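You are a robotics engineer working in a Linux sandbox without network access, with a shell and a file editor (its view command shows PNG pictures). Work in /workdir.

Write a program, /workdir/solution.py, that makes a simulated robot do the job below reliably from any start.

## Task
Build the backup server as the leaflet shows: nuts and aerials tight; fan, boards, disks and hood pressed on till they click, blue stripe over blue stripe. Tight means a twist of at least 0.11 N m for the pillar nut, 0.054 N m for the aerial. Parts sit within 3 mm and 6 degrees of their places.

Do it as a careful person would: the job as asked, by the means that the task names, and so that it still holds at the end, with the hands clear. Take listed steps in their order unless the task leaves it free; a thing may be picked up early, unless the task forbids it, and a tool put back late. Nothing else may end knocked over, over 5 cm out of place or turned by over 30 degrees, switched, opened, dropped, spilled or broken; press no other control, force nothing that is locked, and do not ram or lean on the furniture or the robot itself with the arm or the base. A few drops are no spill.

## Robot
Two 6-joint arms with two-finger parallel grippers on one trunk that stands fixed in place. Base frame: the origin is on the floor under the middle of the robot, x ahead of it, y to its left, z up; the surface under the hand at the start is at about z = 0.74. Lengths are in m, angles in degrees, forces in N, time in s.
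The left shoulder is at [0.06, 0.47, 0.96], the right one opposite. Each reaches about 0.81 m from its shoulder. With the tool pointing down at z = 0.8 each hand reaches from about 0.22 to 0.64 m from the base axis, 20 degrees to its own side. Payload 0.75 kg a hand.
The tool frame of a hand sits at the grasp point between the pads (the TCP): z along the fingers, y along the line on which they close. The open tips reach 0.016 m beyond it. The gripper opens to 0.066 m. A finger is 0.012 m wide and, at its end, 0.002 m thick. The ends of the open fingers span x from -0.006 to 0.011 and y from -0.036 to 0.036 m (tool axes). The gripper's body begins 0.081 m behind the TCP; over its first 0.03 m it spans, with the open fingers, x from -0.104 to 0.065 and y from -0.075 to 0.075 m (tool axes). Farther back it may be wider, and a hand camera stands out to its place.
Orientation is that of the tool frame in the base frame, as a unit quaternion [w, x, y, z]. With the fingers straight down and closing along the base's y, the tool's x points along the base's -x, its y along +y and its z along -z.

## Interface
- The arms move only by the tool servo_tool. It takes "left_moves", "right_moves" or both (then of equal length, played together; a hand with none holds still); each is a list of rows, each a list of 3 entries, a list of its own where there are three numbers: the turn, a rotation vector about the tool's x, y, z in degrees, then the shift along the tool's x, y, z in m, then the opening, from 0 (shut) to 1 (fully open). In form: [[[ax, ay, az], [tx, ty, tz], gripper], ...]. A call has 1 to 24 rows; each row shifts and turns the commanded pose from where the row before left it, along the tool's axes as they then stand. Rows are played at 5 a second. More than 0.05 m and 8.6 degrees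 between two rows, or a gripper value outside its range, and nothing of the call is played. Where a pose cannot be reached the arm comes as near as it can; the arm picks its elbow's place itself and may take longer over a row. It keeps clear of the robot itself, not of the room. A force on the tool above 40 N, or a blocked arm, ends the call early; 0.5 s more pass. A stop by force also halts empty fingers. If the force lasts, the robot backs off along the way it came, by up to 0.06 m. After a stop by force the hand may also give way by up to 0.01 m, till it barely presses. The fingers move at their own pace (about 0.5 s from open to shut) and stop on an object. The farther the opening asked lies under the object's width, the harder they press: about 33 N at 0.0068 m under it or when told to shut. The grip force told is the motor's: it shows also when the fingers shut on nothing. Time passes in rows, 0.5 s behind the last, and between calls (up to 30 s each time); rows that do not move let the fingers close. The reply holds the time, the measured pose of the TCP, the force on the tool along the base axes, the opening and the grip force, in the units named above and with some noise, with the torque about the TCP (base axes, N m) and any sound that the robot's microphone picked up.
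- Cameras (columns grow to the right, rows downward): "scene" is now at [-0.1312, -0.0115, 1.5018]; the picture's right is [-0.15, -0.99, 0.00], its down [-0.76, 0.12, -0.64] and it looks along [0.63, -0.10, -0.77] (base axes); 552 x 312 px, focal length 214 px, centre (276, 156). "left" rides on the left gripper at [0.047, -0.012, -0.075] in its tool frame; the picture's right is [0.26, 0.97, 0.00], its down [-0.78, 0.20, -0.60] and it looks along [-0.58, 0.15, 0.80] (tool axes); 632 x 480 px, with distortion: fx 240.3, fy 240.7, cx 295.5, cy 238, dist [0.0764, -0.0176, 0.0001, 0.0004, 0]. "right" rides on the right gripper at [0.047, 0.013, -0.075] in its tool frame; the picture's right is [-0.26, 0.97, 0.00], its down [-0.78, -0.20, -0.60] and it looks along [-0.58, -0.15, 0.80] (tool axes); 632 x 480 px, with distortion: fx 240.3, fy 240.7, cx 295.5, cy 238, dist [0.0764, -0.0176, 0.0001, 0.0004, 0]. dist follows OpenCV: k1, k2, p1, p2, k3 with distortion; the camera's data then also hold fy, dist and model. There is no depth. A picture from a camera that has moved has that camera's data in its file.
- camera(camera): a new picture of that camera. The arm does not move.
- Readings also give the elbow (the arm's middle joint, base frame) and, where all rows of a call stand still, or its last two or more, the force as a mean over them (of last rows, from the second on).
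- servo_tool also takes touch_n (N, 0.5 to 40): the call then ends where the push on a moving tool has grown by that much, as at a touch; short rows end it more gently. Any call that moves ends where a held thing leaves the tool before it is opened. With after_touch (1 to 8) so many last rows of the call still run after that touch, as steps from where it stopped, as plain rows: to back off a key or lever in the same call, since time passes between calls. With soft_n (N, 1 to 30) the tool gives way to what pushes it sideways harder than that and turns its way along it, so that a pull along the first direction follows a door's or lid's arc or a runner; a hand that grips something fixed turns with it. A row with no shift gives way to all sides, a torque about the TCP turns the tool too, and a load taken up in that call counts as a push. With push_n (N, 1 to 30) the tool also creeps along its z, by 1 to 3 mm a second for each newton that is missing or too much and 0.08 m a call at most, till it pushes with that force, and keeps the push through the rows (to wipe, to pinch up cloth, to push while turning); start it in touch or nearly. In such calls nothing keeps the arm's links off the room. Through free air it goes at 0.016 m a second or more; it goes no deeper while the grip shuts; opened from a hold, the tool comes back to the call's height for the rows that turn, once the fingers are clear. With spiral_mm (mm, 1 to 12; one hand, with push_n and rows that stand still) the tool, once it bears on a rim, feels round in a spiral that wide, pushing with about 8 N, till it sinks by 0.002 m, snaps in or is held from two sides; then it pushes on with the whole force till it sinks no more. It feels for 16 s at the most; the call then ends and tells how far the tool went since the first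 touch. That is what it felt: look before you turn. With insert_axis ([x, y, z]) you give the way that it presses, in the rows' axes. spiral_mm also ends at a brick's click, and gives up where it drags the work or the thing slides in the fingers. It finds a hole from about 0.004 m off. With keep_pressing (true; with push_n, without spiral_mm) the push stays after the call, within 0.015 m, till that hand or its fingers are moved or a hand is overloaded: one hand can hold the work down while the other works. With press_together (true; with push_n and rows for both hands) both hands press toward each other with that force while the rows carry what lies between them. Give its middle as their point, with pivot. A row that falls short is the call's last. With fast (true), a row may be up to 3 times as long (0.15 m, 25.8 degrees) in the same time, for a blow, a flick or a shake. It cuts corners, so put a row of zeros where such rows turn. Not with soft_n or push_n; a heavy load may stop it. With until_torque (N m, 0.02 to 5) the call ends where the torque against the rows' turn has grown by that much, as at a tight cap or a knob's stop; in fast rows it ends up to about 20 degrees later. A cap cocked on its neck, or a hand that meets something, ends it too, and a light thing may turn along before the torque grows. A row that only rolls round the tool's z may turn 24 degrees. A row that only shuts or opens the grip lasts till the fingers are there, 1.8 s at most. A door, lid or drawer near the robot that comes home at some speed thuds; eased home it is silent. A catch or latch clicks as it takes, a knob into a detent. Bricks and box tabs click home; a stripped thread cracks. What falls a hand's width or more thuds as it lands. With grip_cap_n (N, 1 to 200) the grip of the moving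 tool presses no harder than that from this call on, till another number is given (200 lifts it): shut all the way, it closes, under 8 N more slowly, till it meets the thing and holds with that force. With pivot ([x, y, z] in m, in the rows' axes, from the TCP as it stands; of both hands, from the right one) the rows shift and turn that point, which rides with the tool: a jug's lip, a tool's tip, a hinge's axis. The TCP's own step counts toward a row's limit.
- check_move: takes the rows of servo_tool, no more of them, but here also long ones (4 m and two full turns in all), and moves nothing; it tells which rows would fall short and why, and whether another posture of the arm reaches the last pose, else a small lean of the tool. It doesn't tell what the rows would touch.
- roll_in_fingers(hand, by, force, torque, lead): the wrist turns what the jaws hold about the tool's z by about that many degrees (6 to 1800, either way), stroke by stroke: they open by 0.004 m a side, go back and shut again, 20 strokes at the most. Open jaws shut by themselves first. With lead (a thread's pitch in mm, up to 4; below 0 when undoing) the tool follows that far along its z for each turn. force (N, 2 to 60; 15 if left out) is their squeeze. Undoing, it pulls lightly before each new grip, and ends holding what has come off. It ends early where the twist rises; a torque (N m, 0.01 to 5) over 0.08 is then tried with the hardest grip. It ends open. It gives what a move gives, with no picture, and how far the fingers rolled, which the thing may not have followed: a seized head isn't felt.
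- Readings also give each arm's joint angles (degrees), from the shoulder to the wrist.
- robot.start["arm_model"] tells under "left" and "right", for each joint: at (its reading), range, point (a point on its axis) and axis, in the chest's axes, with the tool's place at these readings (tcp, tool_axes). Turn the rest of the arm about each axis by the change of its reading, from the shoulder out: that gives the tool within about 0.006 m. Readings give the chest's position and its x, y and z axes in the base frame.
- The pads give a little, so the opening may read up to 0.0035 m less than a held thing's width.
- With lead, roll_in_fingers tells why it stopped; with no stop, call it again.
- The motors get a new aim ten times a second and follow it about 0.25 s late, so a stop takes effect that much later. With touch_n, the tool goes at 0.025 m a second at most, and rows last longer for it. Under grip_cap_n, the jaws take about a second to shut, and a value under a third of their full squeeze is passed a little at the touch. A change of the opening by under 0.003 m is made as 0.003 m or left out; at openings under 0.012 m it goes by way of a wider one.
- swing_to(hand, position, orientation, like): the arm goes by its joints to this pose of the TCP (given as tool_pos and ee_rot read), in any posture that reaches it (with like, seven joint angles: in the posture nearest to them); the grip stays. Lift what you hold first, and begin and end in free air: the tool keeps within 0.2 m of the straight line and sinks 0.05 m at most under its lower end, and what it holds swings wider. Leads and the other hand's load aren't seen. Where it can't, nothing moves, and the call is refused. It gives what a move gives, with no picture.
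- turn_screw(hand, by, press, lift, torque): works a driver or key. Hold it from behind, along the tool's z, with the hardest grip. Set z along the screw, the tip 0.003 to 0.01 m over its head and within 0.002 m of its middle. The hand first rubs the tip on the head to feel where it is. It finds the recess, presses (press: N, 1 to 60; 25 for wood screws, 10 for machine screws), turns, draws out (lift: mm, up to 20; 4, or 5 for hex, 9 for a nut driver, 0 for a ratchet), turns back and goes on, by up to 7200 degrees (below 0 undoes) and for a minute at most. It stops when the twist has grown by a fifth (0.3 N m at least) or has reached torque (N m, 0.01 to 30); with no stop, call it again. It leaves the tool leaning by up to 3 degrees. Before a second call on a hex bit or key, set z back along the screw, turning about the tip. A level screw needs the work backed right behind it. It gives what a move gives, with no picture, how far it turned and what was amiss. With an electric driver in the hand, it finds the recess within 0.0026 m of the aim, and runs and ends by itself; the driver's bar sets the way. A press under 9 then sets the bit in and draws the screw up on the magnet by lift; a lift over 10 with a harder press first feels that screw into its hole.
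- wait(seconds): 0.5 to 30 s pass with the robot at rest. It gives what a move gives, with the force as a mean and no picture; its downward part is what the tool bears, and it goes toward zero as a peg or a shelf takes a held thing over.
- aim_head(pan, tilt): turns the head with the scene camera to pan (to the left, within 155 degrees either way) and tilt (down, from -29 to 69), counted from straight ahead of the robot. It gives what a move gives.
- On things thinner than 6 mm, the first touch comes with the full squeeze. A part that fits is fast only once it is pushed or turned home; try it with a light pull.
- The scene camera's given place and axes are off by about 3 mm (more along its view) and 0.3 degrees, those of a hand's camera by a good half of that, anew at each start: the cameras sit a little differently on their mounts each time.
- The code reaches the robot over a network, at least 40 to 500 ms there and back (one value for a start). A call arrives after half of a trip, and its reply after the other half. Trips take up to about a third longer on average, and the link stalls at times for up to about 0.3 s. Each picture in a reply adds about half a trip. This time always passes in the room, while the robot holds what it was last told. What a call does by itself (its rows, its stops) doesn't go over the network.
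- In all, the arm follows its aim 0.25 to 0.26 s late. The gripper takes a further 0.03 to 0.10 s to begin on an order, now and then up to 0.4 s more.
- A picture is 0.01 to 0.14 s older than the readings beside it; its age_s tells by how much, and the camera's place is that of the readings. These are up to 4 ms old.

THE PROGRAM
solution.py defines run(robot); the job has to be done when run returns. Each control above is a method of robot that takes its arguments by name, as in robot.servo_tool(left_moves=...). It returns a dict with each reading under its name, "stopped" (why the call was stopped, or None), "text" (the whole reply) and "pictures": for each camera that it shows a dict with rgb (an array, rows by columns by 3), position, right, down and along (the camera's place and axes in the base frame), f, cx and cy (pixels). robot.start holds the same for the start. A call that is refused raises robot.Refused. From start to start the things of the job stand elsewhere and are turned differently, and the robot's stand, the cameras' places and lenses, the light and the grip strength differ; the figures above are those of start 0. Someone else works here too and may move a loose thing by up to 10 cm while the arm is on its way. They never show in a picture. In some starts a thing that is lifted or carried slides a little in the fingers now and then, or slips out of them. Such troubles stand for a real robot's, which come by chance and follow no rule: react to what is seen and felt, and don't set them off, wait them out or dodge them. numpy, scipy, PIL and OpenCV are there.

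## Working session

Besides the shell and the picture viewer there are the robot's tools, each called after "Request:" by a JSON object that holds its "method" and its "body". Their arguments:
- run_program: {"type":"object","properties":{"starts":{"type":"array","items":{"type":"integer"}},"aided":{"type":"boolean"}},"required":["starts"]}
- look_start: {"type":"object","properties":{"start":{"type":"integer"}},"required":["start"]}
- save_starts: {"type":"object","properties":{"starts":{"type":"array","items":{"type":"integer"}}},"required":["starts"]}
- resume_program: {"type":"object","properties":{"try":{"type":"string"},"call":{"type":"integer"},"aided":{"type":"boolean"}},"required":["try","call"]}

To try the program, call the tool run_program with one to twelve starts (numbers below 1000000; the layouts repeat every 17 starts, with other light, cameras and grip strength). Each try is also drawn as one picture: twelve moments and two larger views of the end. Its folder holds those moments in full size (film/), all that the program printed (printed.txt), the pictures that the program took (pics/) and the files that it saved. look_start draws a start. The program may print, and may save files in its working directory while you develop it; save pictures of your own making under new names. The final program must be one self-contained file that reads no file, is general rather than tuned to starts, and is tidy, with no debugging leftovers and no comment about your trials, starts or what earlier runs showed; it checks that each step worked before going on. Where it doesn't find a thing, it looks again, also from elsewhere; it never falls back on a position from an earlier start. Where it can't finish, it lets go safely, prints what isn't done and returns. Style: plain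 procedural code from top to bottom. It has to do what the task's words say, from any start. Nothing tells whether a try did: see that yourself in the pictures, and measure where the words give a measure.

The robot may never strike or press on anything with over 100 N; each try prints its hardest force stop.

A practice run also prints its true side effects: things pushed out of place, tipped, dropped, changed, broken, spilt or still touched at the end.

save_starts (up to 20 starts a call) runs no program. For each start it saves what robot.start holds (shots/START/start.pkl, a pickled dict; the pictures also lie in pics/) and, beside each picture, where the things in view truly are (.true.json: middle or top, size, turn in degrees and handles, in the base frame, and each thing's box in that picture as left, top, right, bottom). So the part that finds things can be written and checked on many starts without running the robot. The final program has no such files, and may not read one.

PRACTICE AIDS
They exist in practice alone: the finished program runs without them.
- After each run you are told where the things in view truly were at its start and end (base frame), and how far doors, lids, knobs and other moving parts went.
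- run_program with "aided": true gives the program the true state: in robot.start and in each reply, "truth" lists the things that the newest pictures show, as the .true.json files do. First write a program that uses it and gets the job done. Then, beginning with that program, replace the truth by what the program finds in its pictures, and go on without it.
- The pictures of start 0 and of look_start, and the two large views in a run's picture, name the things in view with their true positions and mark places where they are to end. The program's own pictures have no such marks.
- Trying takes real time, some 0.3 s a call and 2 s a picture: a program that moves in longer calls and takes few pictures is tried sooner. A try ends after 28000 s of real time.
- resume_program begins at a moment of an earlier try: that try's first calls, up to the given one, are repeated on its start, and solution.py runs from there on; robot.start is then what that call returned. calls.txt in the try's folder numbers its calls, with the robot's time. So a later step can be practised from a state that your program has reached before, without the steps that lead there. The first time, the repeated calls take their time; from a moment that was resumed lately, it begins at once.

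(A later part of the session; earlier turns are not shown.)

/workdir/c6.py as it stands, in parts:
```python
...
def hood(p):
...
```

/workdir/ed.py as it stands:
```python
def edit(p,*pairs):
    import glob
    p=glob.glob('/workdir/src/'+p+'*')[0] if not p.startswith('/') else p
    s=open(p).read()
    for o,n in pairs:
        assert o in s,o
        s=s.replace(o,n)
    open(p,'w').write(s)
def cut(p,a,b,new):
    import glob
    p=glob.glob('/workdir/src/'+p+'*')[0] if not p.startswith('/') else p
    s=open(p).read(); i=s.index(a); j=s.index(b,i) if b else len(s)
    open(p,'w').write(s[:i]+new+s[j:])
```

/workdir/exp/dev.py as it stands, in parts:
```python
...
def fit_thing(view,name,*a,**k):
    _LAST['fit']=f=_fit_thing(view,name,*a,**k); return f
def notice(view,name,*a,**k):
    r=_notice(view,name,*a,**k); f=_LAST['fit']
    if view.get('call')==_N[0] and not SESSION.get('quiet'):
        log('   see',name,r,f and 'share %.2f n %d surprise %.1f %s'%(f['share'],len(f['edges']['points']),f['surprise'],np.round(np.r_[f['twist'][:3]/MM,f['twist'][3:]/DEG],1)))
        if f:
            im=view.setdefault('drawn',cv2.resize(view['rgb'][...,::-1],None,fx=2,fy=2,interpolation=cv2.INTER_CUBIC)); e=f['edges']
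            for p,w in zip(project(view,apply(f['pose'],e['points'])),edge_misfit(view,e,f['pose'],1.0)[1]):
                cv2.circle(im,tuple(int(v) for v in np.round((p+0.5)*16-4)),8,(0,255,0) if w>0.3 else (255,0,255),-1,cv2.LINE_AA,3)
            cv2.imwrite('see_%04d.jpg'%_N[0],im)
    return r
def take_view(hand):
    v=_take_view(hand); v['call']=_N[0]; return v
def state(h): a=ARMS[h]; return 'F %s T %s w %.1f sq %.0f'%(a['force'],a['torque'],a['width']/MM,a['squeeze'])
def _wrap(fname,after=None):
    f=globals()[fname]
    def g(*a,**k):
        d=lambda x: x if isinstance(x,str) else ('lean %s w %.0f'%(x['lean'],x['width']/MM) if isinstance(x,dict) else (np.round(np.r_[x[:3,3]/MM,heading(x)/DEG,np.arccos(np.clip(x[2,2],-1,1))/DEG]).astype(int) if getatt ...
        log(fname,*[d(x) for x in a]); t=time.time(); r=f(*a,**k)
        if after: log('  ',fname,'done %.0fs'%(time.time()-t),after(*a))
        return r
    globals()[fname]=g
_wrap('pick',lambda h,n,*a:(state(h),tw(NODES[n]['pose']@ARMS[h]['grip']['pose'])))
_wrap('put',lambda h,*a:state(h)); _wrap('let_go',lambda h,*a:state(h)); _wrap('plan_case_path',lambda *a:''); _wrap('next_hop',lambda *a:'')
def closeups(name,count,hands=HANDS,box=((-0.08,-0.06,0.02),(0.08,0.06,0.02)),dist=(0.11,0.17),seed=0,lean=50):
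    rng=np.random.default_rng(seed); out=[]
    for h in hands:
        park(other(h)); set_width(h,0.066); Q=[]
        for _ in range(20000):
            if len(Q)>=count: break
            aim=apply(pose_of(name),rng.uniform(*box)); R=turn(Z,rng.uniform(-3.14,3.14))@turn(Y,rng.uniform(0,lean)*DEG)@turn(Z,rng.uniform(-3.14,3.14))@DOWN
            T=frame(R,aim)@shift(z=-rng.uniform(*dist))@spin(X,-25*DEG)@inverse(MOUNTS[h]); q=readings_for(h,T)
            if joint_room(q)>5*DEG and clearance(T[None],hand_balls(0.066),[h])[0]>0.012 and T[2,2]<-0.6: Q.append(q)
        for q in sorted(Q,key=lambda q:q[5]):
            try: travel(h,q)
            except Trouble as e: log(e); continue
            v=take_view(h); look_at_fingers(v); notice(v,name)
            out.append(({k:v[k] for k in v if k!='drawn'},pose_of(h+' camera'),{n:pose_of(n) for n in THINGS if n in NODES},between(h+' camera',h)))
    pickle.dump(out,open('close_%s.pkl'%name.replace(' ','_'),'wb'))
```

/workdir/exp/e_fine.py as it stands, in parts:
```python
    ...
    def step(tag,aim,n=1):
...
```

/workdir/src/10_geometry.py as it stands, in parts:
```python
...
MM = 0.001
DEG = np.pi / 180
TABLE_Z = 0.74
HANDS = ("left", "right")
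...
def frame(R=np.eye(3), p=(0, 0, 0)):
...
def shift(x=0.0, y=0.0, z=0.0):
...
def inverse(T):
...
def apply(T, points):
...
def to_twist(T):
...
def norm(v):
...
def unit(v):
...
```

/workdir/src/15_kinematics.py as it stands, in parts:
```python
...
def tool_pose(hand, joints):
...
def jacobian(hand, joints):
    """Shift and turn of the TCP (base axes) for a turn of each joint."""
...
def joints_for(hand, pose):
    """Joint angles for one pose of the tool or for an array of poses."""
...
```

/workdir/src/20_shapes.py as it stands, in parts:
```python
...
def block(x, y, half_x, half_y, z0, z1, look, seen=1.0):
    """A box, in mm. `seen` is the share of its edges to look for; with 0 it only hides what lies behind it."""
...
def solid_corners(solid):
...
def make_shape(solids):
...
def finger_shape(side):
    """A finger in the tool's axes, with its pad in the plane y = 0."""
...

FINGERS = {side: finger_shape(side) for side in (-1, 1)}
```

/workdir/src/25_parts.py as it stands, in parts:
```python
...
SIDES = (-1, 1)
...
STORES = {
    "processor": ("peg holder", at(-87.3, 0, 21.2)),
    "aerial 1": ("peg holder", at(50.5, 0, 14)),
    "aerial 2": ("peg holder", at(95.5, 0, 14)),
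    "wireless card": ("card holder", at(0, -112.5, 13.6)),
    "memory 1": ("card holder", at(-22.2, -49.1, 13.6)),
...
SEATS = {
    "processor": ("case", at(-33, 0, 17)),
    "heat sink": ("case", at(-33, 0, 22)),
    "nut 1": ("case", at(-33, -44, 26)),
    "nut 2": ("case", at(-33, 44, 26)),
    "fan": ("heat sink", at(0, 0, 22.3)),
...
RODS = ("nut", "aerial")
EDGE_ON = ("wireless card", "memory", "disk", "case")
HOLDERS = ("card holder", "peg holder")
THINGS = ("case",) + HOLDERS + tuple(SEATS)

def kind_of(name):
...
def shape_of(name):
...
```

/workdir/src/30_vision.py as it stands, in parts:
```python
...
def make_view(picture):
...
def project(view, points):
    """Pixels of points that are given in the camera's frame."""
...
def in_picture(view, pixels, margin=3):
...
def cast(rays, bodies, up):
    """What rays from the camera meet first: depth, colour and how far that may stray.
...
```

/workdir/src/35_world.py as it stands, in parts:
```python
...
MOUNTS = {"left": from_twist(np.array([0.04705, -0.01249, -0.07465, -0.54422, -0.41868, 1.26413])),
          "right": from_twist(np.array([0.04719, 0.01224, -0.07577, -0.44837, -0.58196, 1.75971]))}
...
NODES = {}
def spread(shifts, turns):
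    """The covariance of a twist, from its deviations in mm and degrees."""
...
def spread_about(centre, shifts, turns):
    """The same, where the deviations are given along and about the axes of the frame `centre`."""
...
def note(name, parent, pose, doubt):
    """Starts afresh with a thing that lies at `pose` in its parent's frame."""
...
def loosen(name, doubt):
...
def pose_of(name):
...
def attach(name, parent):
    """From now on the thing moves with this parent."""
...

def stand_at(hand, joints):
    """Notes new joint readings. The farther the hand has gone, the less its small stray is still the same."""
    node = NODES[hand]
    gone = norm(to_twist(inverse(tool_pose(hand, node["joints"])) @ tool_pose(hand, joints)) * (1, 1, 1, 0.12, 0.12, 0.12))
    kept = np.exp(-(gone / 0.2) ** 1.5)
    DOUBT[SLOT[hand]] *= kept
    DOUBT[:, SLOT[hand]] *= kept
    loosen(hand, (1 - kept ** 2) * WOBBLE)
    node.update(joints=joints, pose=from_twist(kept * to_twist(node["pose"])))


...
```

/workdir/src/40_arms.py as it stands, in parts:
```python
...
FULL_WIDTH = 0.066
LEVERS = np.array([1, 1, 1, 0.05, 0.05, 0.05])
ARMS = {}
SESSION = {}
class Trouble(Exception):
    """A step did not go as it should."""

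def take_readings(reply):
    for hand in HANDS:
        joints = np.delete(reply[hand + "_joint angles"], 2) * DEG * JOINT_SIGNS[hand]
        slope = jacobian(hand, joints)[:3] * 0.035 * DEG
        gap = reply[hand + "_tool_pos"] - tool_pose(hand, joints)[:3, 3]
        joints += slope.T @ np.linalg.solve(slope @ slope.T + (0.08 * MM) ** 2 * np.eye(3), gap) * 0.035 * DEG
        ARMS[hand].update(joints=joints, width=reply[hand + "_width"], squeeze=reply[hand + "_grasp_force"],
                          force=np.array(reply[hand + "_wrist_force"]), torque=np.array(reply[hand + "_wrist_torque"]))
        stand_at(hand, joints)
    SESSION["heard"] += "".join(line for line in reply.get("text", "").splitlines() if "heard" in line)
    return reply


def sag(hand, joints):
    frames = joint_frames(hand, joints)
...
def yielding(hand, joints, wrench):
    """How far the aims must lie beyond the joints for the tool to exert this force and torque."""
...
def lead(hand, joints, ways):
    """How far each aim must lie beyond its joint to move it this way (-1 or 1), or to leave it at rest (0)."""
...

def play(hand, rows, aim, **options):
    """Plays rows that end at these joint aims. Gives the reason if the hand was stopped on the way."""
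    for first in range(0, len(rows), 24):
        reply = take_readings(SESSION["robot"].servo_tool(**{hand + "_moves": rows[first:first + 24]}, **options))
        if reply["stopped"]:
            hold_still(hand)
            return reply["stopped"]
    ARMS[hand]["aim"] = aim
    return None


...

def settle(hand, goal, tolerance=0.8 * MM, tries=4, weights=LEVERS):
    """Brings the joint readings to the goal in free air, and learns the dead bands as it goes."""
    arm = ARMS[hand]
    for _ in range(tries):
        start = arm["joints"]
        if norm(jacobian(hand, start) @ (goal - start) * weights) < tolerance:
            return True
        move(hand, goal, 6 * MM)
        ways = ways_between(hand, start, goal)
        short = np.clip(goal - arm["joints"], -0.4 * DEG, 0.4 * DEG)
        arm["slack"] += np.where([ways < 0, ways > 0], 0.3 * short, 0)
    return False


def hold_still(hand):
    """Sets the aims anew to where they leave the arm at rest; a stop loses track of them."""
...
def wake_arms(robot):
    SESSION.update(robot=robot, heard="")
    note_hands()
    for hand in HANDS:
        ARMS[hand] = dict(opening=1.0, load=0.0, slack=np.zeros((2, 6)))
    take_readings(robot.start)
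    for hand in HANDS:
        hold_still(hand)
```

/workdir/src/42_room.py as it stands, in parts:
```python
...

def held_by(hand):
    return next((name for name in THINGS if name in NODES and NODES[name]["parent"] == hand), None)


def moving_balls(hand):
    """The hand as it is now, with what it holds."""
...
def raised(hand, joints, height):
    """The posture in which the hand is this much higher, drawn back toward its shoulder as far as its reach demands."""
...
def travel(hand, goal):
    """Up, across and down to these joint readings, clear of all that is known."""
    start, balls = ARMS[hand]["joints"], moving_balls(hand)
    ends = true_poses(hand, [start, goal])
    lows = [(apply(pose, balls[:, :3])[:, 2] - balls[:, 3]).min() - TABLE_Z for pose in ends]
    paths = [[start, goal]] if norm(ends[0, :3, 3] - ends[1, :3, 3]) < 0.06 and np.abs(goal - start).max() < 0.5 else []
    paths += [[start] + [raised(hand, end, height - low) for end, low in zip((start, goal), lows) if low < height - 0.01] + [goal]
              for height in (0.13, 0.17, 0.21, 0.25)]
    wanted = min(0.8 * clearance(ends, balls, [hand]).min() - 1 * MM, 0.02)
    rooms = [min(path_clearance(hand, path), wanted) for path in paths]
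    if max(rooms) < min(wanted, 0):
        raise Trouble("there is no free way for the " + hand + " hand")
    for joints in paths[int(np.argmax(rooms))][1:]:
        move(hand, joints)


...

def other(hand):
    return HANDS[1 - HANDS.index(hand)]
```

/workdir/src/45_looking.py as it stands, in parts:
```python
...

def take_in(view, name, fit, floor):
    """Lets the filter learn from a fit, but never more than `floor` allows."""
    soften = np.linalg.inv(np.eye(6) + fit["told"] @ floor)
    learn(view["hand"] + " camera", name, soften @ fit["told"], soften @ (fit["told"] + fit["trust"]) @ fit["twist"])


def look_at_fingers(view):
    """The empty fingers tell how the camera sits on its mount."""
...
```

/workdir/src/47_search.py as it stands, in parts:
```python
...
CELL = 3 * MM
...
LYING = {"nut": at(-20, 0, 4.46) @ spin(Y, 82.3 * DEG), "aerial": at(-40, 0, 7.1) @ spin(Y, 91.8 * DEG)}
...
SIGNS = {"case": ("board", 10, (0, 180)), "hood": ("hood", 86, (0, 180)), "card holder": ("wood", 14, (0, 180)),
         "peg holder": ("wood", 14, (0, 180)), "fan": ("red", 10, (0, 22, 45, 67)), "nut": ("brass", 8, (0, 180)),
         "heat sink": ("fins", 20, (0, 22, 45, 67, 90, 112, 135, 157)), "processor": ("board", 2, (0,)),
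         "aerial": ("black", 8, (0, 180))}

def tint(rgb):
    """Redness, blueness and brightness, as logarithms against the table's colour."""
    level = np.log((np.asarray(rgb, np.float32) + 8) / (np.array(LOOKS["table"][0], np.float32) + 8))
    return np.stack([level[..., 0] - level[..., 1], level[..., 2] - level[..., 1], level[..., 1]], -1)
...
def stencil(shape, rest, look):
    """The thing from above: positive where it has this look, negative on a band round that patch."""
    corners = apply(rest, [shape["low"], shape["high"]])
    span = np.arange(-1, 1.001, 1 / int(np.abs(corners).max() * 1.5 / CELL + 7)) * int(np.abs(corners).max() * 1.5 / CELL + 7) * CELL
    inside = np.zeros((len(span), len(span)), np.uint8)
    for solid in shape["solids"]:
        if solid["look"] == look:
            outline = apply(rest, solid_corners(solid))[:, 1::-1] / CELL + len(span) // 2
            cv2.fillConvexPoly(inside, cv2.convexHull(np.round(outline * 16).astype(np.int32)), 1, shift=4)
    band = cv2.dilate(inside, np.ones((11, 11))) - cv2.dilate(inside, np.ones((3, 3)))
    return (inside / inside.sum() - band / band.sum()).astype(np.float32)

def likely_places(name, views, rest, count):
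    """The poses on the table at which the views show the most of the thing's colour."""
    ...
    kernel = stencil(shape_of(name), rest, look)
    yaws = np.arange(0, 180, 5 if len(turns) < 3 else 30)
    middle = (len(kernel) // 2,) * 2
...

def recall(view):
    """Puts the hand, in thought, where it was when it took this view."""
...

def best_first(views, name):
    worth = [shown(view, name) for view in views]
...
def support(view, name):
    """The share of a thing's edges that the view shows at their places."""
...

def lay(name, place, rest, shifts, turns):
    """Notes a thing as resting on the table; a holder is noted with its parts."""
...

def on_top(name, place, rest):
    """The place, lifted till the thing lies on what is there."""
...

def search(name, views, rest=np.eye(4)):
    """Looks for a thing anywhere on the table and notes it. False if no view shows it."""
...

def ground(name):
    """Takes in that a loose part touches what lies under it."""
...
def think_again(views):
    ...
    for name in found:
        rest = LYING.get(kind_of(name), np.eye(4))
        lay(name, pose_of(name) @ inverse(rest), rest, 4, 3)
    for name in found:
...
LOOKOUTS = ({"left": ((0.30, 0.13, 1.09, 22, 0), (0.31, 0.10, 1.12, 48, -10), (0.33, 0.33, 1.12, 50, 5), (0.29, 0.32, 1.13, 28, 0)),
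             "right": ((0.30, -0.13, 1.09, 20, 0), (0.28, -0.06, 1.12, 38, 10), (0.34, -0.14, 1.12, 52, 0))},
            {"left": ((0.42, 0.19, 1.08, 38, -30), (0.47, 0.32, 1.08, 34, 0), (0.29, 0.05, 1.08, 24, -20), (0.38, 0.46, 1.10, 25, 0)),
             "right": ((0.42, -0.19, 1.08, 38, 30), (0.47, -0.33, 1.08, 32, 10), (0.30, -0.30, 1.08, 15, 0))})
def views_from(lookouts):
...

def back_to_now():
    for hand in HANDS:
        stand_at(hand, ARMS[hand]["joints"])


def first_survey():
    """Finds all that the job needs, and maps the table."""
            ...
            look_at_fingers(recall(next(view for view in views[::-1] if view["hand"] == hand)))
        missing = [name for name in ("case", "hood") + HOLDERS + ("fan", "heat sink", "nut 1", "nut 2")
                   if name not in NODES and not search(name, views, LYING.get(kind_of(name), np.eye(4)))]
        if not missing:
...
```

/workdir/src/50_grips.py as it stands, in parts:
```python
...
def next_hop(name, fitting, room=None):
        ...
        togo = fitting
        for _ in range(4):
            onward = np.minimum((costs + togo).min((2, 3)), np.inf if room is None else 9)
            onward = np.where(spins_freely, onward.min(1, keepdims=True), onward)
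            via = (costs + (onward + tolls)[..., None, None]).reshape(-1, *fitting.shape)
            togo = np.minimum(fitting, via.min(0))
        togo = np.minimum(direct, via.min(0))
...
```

View /workdir/v/a.png

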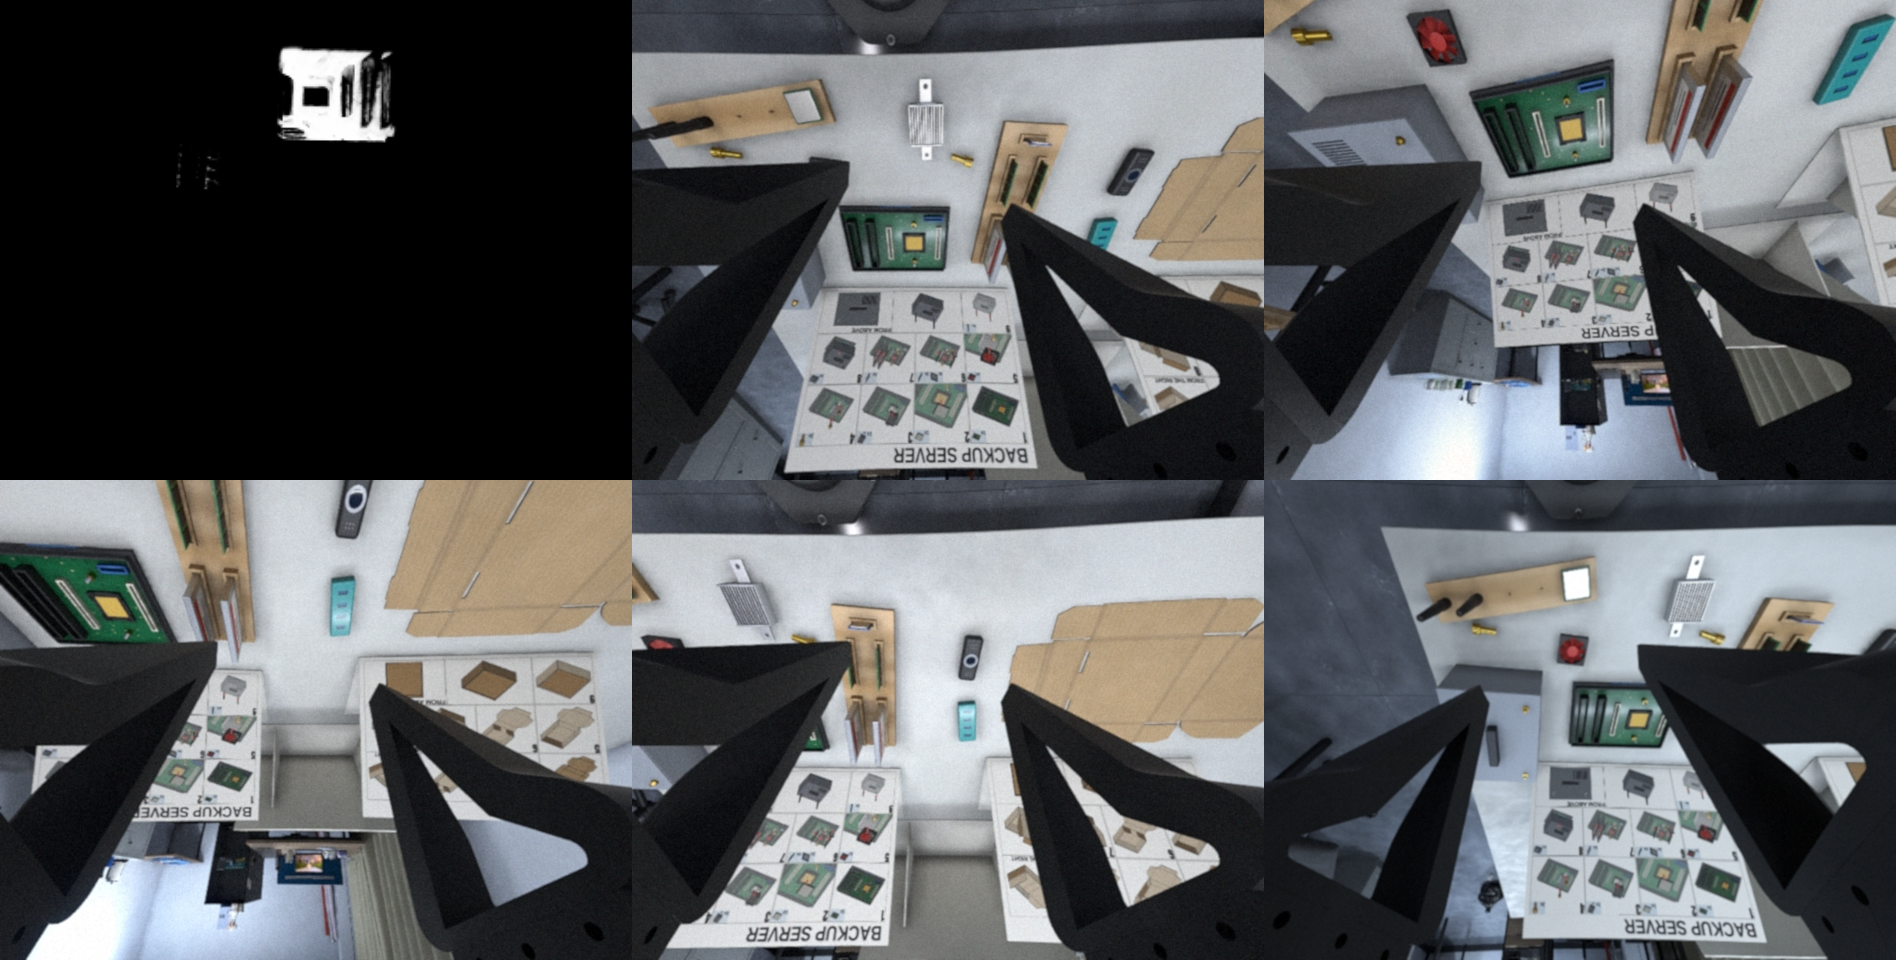

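```bash
cd /workdir; cp -r src src_old; cat > /tmp/e1.py <<'E'
from ed import *
edit('20_shapes',('''FINGERS = {side: finger_shape(side) for side in (-1, 1)}
''','''FINGERS = {side: finger_shape(side) for side in (-1, 1)}
HAND_BODY = make_shape(block(0, 0, 30, 80, -111, -79, "finger", 0) + block(-21, 0, 88, 30, -130, -75, "finger", 0)
                       + block(0, 0, 45, 45, -250, -111, "finger", 0))
'''))
edit('35_world',('''def stand_at(''','''def root_of(name):
    """The thing that this one rides on and that itself stands on the table or is in a hand."""
    parent = NODES[name]["parent"]
    return root_of(parent) if parent in THINGS else name


def in_place(name):
    return name in NODES and NODES[name]["parent"] == SEATS[name][0]


def held_by(hand):
    return next((name for name in THINGS if name in NODES and NODES[name]["parent"] == hand), None)


def holder_of(name):
    return next((hand for hand in HANDS if held_by(hand) == name), None)


def other(hand):
    return HANDS[1 - HANDS.index(hand)]


def stand_at('''))
edit('40_arms',('''def take_readings(reply):
''','''def lose(name):
    """Breaks off the step, so that this thing is looked for before the next try."""
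    SESSION["astray"].add(name)
    raise Trouble("the " + name + " is not where it was")


def listen(reply):
    SESSION["heard"] += "".join(line for line in reply.get("text", "").splitlines() if "heard" in line)
    return reply


def take_readings(reply):
'''),('''    SESSION["heard"] += "".join(line for line in reply.get("text", "").splitlines() if "heard" in line)
    return reply


def sag''','''    return listen(reply)


def sag'''),('SESSION.update(robot=robot, heard="")','SESSION.update(robot=robot, heard="", astray=set(), dim=set())'))
cut('40_arms','def play(','def settle(','''def check_hold(hand, stopped):
    name = held_by(hand)
    if name and ("left the tool" in (stopped or "") or ARMS[hand]["width"] < 0.2 * ARMS[hand]["grip"]["width"]):
        ARMS[hand]["load"] = 0.0
        attach(name, None)
        if name != "case":
            del NODES[name]
        lose(name)


def play(hand, rows, aim):
    """Plays rows that end at these joint aims. Gives the reason if the hand was stopped on the way."""
    stopped = None
    while rows and not stopped:
        stopped = take_readings(SESSION["robot"].servo_tool(**{hand + "_moves": rows[:24]}))["stopped"]
        rows = rows[24:]
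    ARMS[hand]["aim"] = aim
    if stopped:
        hold_still(hand)
    check_hold(hand, stopped)
    return stopped


def opening_rows(hand, width):
    """The row that brings the fingers to this width while the hand stands still."""
    if width is None:
        return []
    ARMS[hand]["opening"] = float(np.clip(width / FULL_WIDTH, 0, 1))
    return [[[0, 0, 0], [0, 0, 0], ARMS[hand]["opening"]]]


def set_width(hand, width):
    play(hand, opening_rows(hand, width) * 2, ARMS[hand]["aim"])


def send(hand, aims):
    """Leads the hand through these joint aims."""
    rows = []
    for last, aim in zip([ARMS[hand]["aim"]] + aims, aims):
        whole = to_twist(inverse(tool_pose(hand, last)) @ tool_pose(hand, aim))
        count = 1 + int(max(norm(whole[:3]) / 0.045, norm(whole[3:]) / (8 * DEG), np.abs(aim - last).max() / (9 * DEG)))
        poses = [tool_pose(hand, joints) for joints in np.linspace(last, aim, count + 1)]
        steps = [to_twist(inverse(a) @ b) for a, b in zip(poses, poses[1:])]
        rows += [[(step[3:] / DEG).tolist(), step[:3].tolist(), ARMS[hand]["opening"]] for step in steps]
    return play(hand, rows, aims[-1])


def roll(hand, angle, width=None):
    """Turns the last joint alone to this angle, after bringing the fingers to this width."""
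    aim, rows = ARMS[hand]["aim"], opening_rows(hand, width)
    count = 1 + int(abs(angle - aim[5]) / (23 * DEG))
    rows += [[[0, 0, (angle - aim[5]) / count / DEG], [0, 0, 0], ARMS[hand]["opening"]]] * count
    return play(hand, rows, np.r_[aim[:5], angle])


def ways_between(hand, start, goal):
    return np.sign(goal - start) * (np.abs(goal - start) * norm(jacobian(hand, start).T * LEVERS) > 0.2 * MM)


def aims_between(hand, start, goal, rows):
    """Aims that ease the joints from one posture to another, and rest there for a row."""
    ways = ways_between(hand, start, goal)
    shares = (1 - np.cos(np.linspace(0.5 if rows > 3 else 1.5, np.pi, rows + 1)[1:])) / 2
    return [joints + lead(hand, joints, ways) for joints in start + np.outer(np.r_[shares, 1], goal - start)]


def glide(hand, goal, rows, push=np.zeros(6)):
    """Moves straight to these joint readings, at the end pushing with this wrench if something is in the way."""
    aims = aims_between(hand, ARMS[hand]["joints"], goal, rows)
    if push.any():
        aims[-1:] = [aims[-1] + yielding(hand, goal, push) * share for share in (0.4, 0.8, 1, 1)]
    return send(hand, aims)


def relax(hand):
    glide(hand, ARMS[hand]["joints"], 1)


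def move(hand, stops, pace=0.03):
    """Moves through free air by way of these joint readings, with this many metres to a row."""
    aims = []
    for start, goal in zip([ARMS[hand]["joints"]] + stops, stops):
        way = max(norm(jacobian(hand, (start + goal) / 2)[:3] @ (goal - start)), np.abs(goal - start).max() * 0.3)
        aims += aims_between(hand, start, goal, 2 + int(way / pace))
    if send(hand, aims):
        raise Trouble("the " + hand + " hand met something")


''')
edit('40_arms',('def settle(hand, goal, tolerance=0.8 * MM, tries=4, weights=LEVERS):','def settle(hand, goal, tolerance=0.8 * MM):'),
('''    for _ in range(tries):
        start = arm["joints"]
        if norm(jacobian(hand, start) @ (goal - start) * weights) < tolerance:
            return True
        move(hand, goal, 6 * MM)''','''    for _ in range(4):
        start = arm["joints"]
        if norm(jacobian(hand, start) @ (goal - start) * LEVERS) < tolerance:
            return
        move(hand, [goal], 6 * MM)'''),('''0.3 * short, 0)
    return False
''','''0.3 * short, 0)
'''))
edit('42_room',('''def held_by(hand):
    return next((name for name in THINGS if name in NODES and NODES[name]["parent"] == hand), None)


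''',''),('''    for joints in paths[int(np.argmax(rooms))][1:]:
        move(hand, joints)
''','''    move(hand, paths[int(np.argmax(rooms))][1:])


def rise(hand, height):
    move(hand, [raised(hand, ARMS[hand]["joints"], height)], 6 * MM)
'''),('''

def other(hand):
    return HANDS[1 - HANDS.index(hand)]
''',''))
cut('45_looking','def take_view','def take_in','''def take_view(hand):
    view = make_view(listen(SESSION["robot"].camera(camera=hand))["pictures"][hand])
    view.update(hand=hand, width=ARMS[hand]["width"], joints=joints_for(hand, view["told"] @ inverse(MOUNTS[hand])))
    ARMS[hand]["joints"] = view["joints"]
    stand_at(hand, view["joints"])
    return view


def recall(view):
    """Puts the hand, in thought, where it was when it took this view."""
    stand_at(view["hand"], view["joints"])
    return view


def back_to_now():
    for hand in HANDS:
        stand_at(hand, ARMS[hand]["joints"])


def fingers_of(hand, width):
    return [(FINGERS[side], pose_of(hand) @ shift(y=side * width / 2)) for side in SIDES]


def bodies_before(hand, but=None):
    """All known things, and the other hand if it is at work, with their poses."""
    worker = other(hand)
    return ([(shape_of(name), pose_of(name)) for name in THINGS if name in NODES and name != but]
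            + (fingers_of(worker, ARMS[worker]["width"]) + [(HAND_BODY, pose_of(worker))] if held_by(worker) else []))


def bodies_in(view, but=None):
    """The hand's own fingers and all that is before them, with their poses in the camera's frame."""
    eye = inverse(pose_of(view["hand"] + " camera"))
    return [(shape, eye @ pose) for shape, pose in fingers_of(view["hand"], view["width"]) + bodies_before(view["hand"], but)]


''')
cut('45_looking','def notice(',None,'''def notice(view, name, shifted=np.zeros((6, 6)), mover=None):
    """Looks for a thing where it should be, or within the doubt `shifted` by which it or `mover` may have gone.

    True if it is there, False if not, None if this view cannot tell.
    """
    fit = fit_thing(view, name, shifted)
    if fit is None:
        return None
    if fit["share"] < (0.42 if shifted.any() else 0.33) or fit["surprise"] > 6:
        return False
    shape = shape_of(name)
    loosen(mover or name, shifted)
    take_in(view, name, fit, spread_about(frame(p=fit["edges"]["points"].mean(0)), 0.12, 0.012 / norm(shape["high"] - shape["low"])))
    return True


def face_of(name):
    """What shows of a thing: of the closed case, that is the hood."""
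    return "hood" if name == "case" and in_place("hood") else name


def creep(shifts, turns):
    """The doubt that comes of a thing sliding on the table."""
    return spread((shifts, shifts, 0.1), (0.1, 0.1, turns))


def slip(hand, shifts, turns):
    """The doubt that comes of the held part sliding between the pads."""
    return spread_about(ARMS[hand]["grip"]["pads"], (shifts, 0.03, shifts), (0.1, turns, 0.1))


def shown(view, name):
    """How large a thing stands in a view, counting only what is not hidden."""
    eye, shape = inverse(pose_of(recall(view)["hand"] + " camera")), shape_of(name)
    probes = np.array([(x, y, 0.8) for x in np.linspace(0, 1, 4) for y in np.linspace(0, 1, 4)])
    points = apply(eye @ pose_of(name), shape["low"] + (shape["high"] - shape["low"]) * probes)
    clear = in_picture(view, project(view, points)) & (points[:, 2] > 0.02)
    others = bodies_in(view, name)[:len(FINGERS) if name in HOLDERS else None]
    clear &= cast(points / points[:, 2:], others, eye[:3, 2])[0] > points[:, 2]
    return clear.mean() ** 2 * max(-unit(points.mean(0)) @ eye[:3, 2], 0) / norm(points.mean(0))


def make_sure(view, name):
    """Learns from a view where a thing is, and what it rides on. Breaks off if they are gone."""
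    root = root_of(name)
    seen = [notice(view, thing) for thing in dict.fromkeys((face_of(root), face_of(name)))]
    if False in seen and True not in seen and not notice(view, face_of(root), creep(3, 2), root):
        lose(root)


def look(hand, *names):
    """Takes a picture and learns from it where the held part and these things are."""
    view, held = take_view(hand), held_by(hand)
    if held is None:
        look_at_fingers(view)
    elif kind_of(held) not in EDGE_ON:
        loosen(held, slip(hand, 0.25, 0.4))
        if notice(view, held) is False:
            notice(view, held, slip(hand, 4, 9))
    for name in names:
        make_sure(view, name)
    return view


def look_round(view, but=None):
    """Checks that the other things in plain view are still in their places."""
    for name in THINGS:
        if name in NODES and NODES[name]["parent"] is None and name not in SESSION["dim"] | {but}:
            if shown(view, face_of(name)) > 3:
                make_sure(view, name)
''')
edit('47_search',('''    for solid in shape["solids"]:
        if solid["look"] == look:
            outline = apply(rest, solid_corners(solid))[:, 1::-1] / CELL + len(span) // 2
            cv2.fillConvexPoly(inside, cv2.convexHull(np.round(outline * 16).astype(np.int32)), 1, shift=4)
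    band = cv2.dilate(inside, np.ones((11, 11))) - cv2.dilate(inside, np.ones((3, 3)))
''','''    for solid in shape["solids"]:
        outline = apply(rest, solid_corners(solid))[:, 1::-1] / CELL + size
        cv2.fillConvexPoly(inside, cv2.convexHull(np.round(outline * 16).astype(np.int32)), int(solid["look"] == look), shift=4)
    outer = cv2.fillConvexPoly(inside.copy(), cv2.convexHull(cv2.findNonZero(inside)), 1)
    band = cv2.dilate(outer, np.ones((11, 11))) - cv2.dilate(outer, np.ones((3, 3)))
'''),('''    corners = apply(rest, [shape["low"], shape["high"]])
    span = np.arange(-1, 1.001, 1 / int(np.abs(corners).max() * 1.5 / CELL + 7)) * int(np.abs(corners).max() * 1.5 / CELL + 7) * CELL
    inside = np.zeros((len(span), len(span)), np.uint8)
''','''    size = int(np.abs(apply(rest, [shape["low"], shape["high"]])).max() * 1.5 / CELL + 7)
    inside = np.zeros((2 * size + 1, 2 * size + 1), np.uint8)
'''),('yaws = np.arange(0, 180, 5 if len(turns) < 3 else 30)','yaws = np.arange(0, 360 if name == "case" else 180, 5 if len(turns) < 3 else 30)'),
('''def back_to_now():
    for hand in HANDS:
        stand_at(hand, ARMS[hand]["joints"])


''',''))
cut('47_search','def recall(','def best_first','')
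cut('47_search','def lay(','def on_top','''def stored_in(holder):
    return [part for part in STORES if STORES[part][0] == holder and part not in SESSION["taken"]]


def lay(name, place, rest, shifts, turns):
    """Notes a thing as resting on the table; a holder is noted with its parts."""
    rolls = kind_of(name) in RODS and rest[2, 2] < 0.9
    note(name, None, place @ rest,
         spread_about(inverse(rest), (shifts, shifts, 7 if rolls else 0.2), (0.1, 15 if rolls else 0.1, turns)))
    for part in stored_in(name):
        note(part, name, STORES[part][1], spread((0.5, 0.5, 0.2), 1.0))


''')
cut('47_search','def search(','def ground','''def trial_places(name, views, rest):
    """Fits a thing at its likely places. Gives each one that a view bears out, with its score."""
    trials, turns = [], 3 if name in LARGE else 9
    for places in likely_places(name, views, rest, 3):
        if name not in LARGE:
            tops = [on_top(name, place, rest) for place in places]
            places = [top for top in tops if top[2, 3] > TABLE_Z + 4 * MM] + places
        lay(name, places[0], rest, 4, turns)
        for view in best_first(views, name)[:1 if name in LARGE else 2]:
            for place in places:
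                lay(name, place, rest, 4, turns)
                fit = fit_thing(recall(view), name)
                if fit is not None and fit["share"] > 0.3:
                    NODES[name]["pose"] = pose_of(view["hand"] + " camera") @ fit["pose"]
                    shares = [fit["share"]] + [support(view, part) for part in stored_in(name)]
                    trials.append((np.mean(shares) * (1 - 5 / len(fit["edges"]["points"])), place, rest, turns))
        if trials and max(trial[0] for trial in trials) > 0.62:
            break
    return trials


def search(name, views, rests):
    """Looks for a thing anywhere on the table, resting in one of these ways, and notes it. False if no view shows it."""
    before = {key: dict(node) for key, node in NODES.items()}
    trials = [trial for rest in rests for trial in trial_places(name, views, rest) if trial[0] > 0.36]
    if not trials:
        NODES.clear()
        NODES.update(before)
        return False
    place, rest, turns = max(trials, key=lambda trial: trial[0])[1:]
    lay(name, place, rest, 4, turns)
    for view in best_first(views, name):
        notice(recall(view), name)
    return True


''')
edit('47_search',('not search(name, views, LYING.get(kind_of(name), np.eye(4)))]','not search(name, views, rests_of(name)[:1])]'),
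('rest = LYING.get(kind_of(name), np.eye(4))\n','rest = rests_of(name)[0]\n'),
('for name in ("case", "hood") + HOLDERS + ("fan"','for name in LARGE + ("fan"'),
('''def tint(''','''def rests_of(name):
    """The ways in which a thing may rest on the table."""
    return ([LYING[kind_of(name)]] if kind_of(name) in LYING else []) + [np.eye(4)]


def tint('''))
edit('25_parts',('THINGS = ("case",)','LARGE = ("case", "hood") + HOLDERS\nTHINGS = ("case",)'))
edit('40_arms',('astray=set(), dim=set())','astray=set(), dim=set(), taken=set())'))
open('/workdir/src/47_search.py','a').write('''

def still_near(name, views):
    """Looks for a thing within a few centimetres of where it was."""
    face = face_of(name)
    return any([notice(recall(view), face, creep(shifts, shifts / 2), name)
                for view, shifts in zip(best_first(views, face), (8, 2, 2))])


def find_again(name, views):
    """Notes where the views show a thing that has gone astray. False if they do not."""
    if name in NODES and (name in LARGE or NODES[name]["parent"] in THINGS) and still_near(name, views):
        return True
    if face_of(name) != name:
        seat = SEATS["hood"][1]
        if not search("hood", views, [seat]):
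            return False
        note("case", None, pose_of("hood") @ inverse(seat), creep(2, 1))
        note("hood", "case", seat, spread(0.2, 0.1))
        return True
    if kind_of(name) not in SIGNS or not search(name, views, rests_of(name)):
        return name in NODES and still_near(name, views)
    SESSION["taken"].add(name)
    if kind_of(name) in RODS:
        ground(name)
    return True


def find(name):
    """Looks all over the table for a thing that has gone astray."""
    was, views = pose_of(name)[:3, 3] if name in NODES else np.zeros(3), []
    for lookouts in LOOKOUTS:
        views += views_from(lookouts)
        found = find_again(name, views)
        back_to_now()
        if found:
            SESSION["astray"].remove(name)
            if norm(pose_of(name)[:3, 3] - was) < 5 * MM:
                SESSION["dim"].add(name)
            return
    raise Trouble("the " + name + " is nowhere to be seen")
''')
E
PYTHONPATH=. python3 /tmp/e1.py; grep -n "def camera_of" -A4 src/47_search.py
```

```text
46:def camera_of(view):
47-    node = NODES[view["hand"]]
48-    return tool_pose(view["hand"], view["joints"] + node["offsets"]) @ NODES[view["hand"] + " camera"]["pose"]
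49-
50-
```

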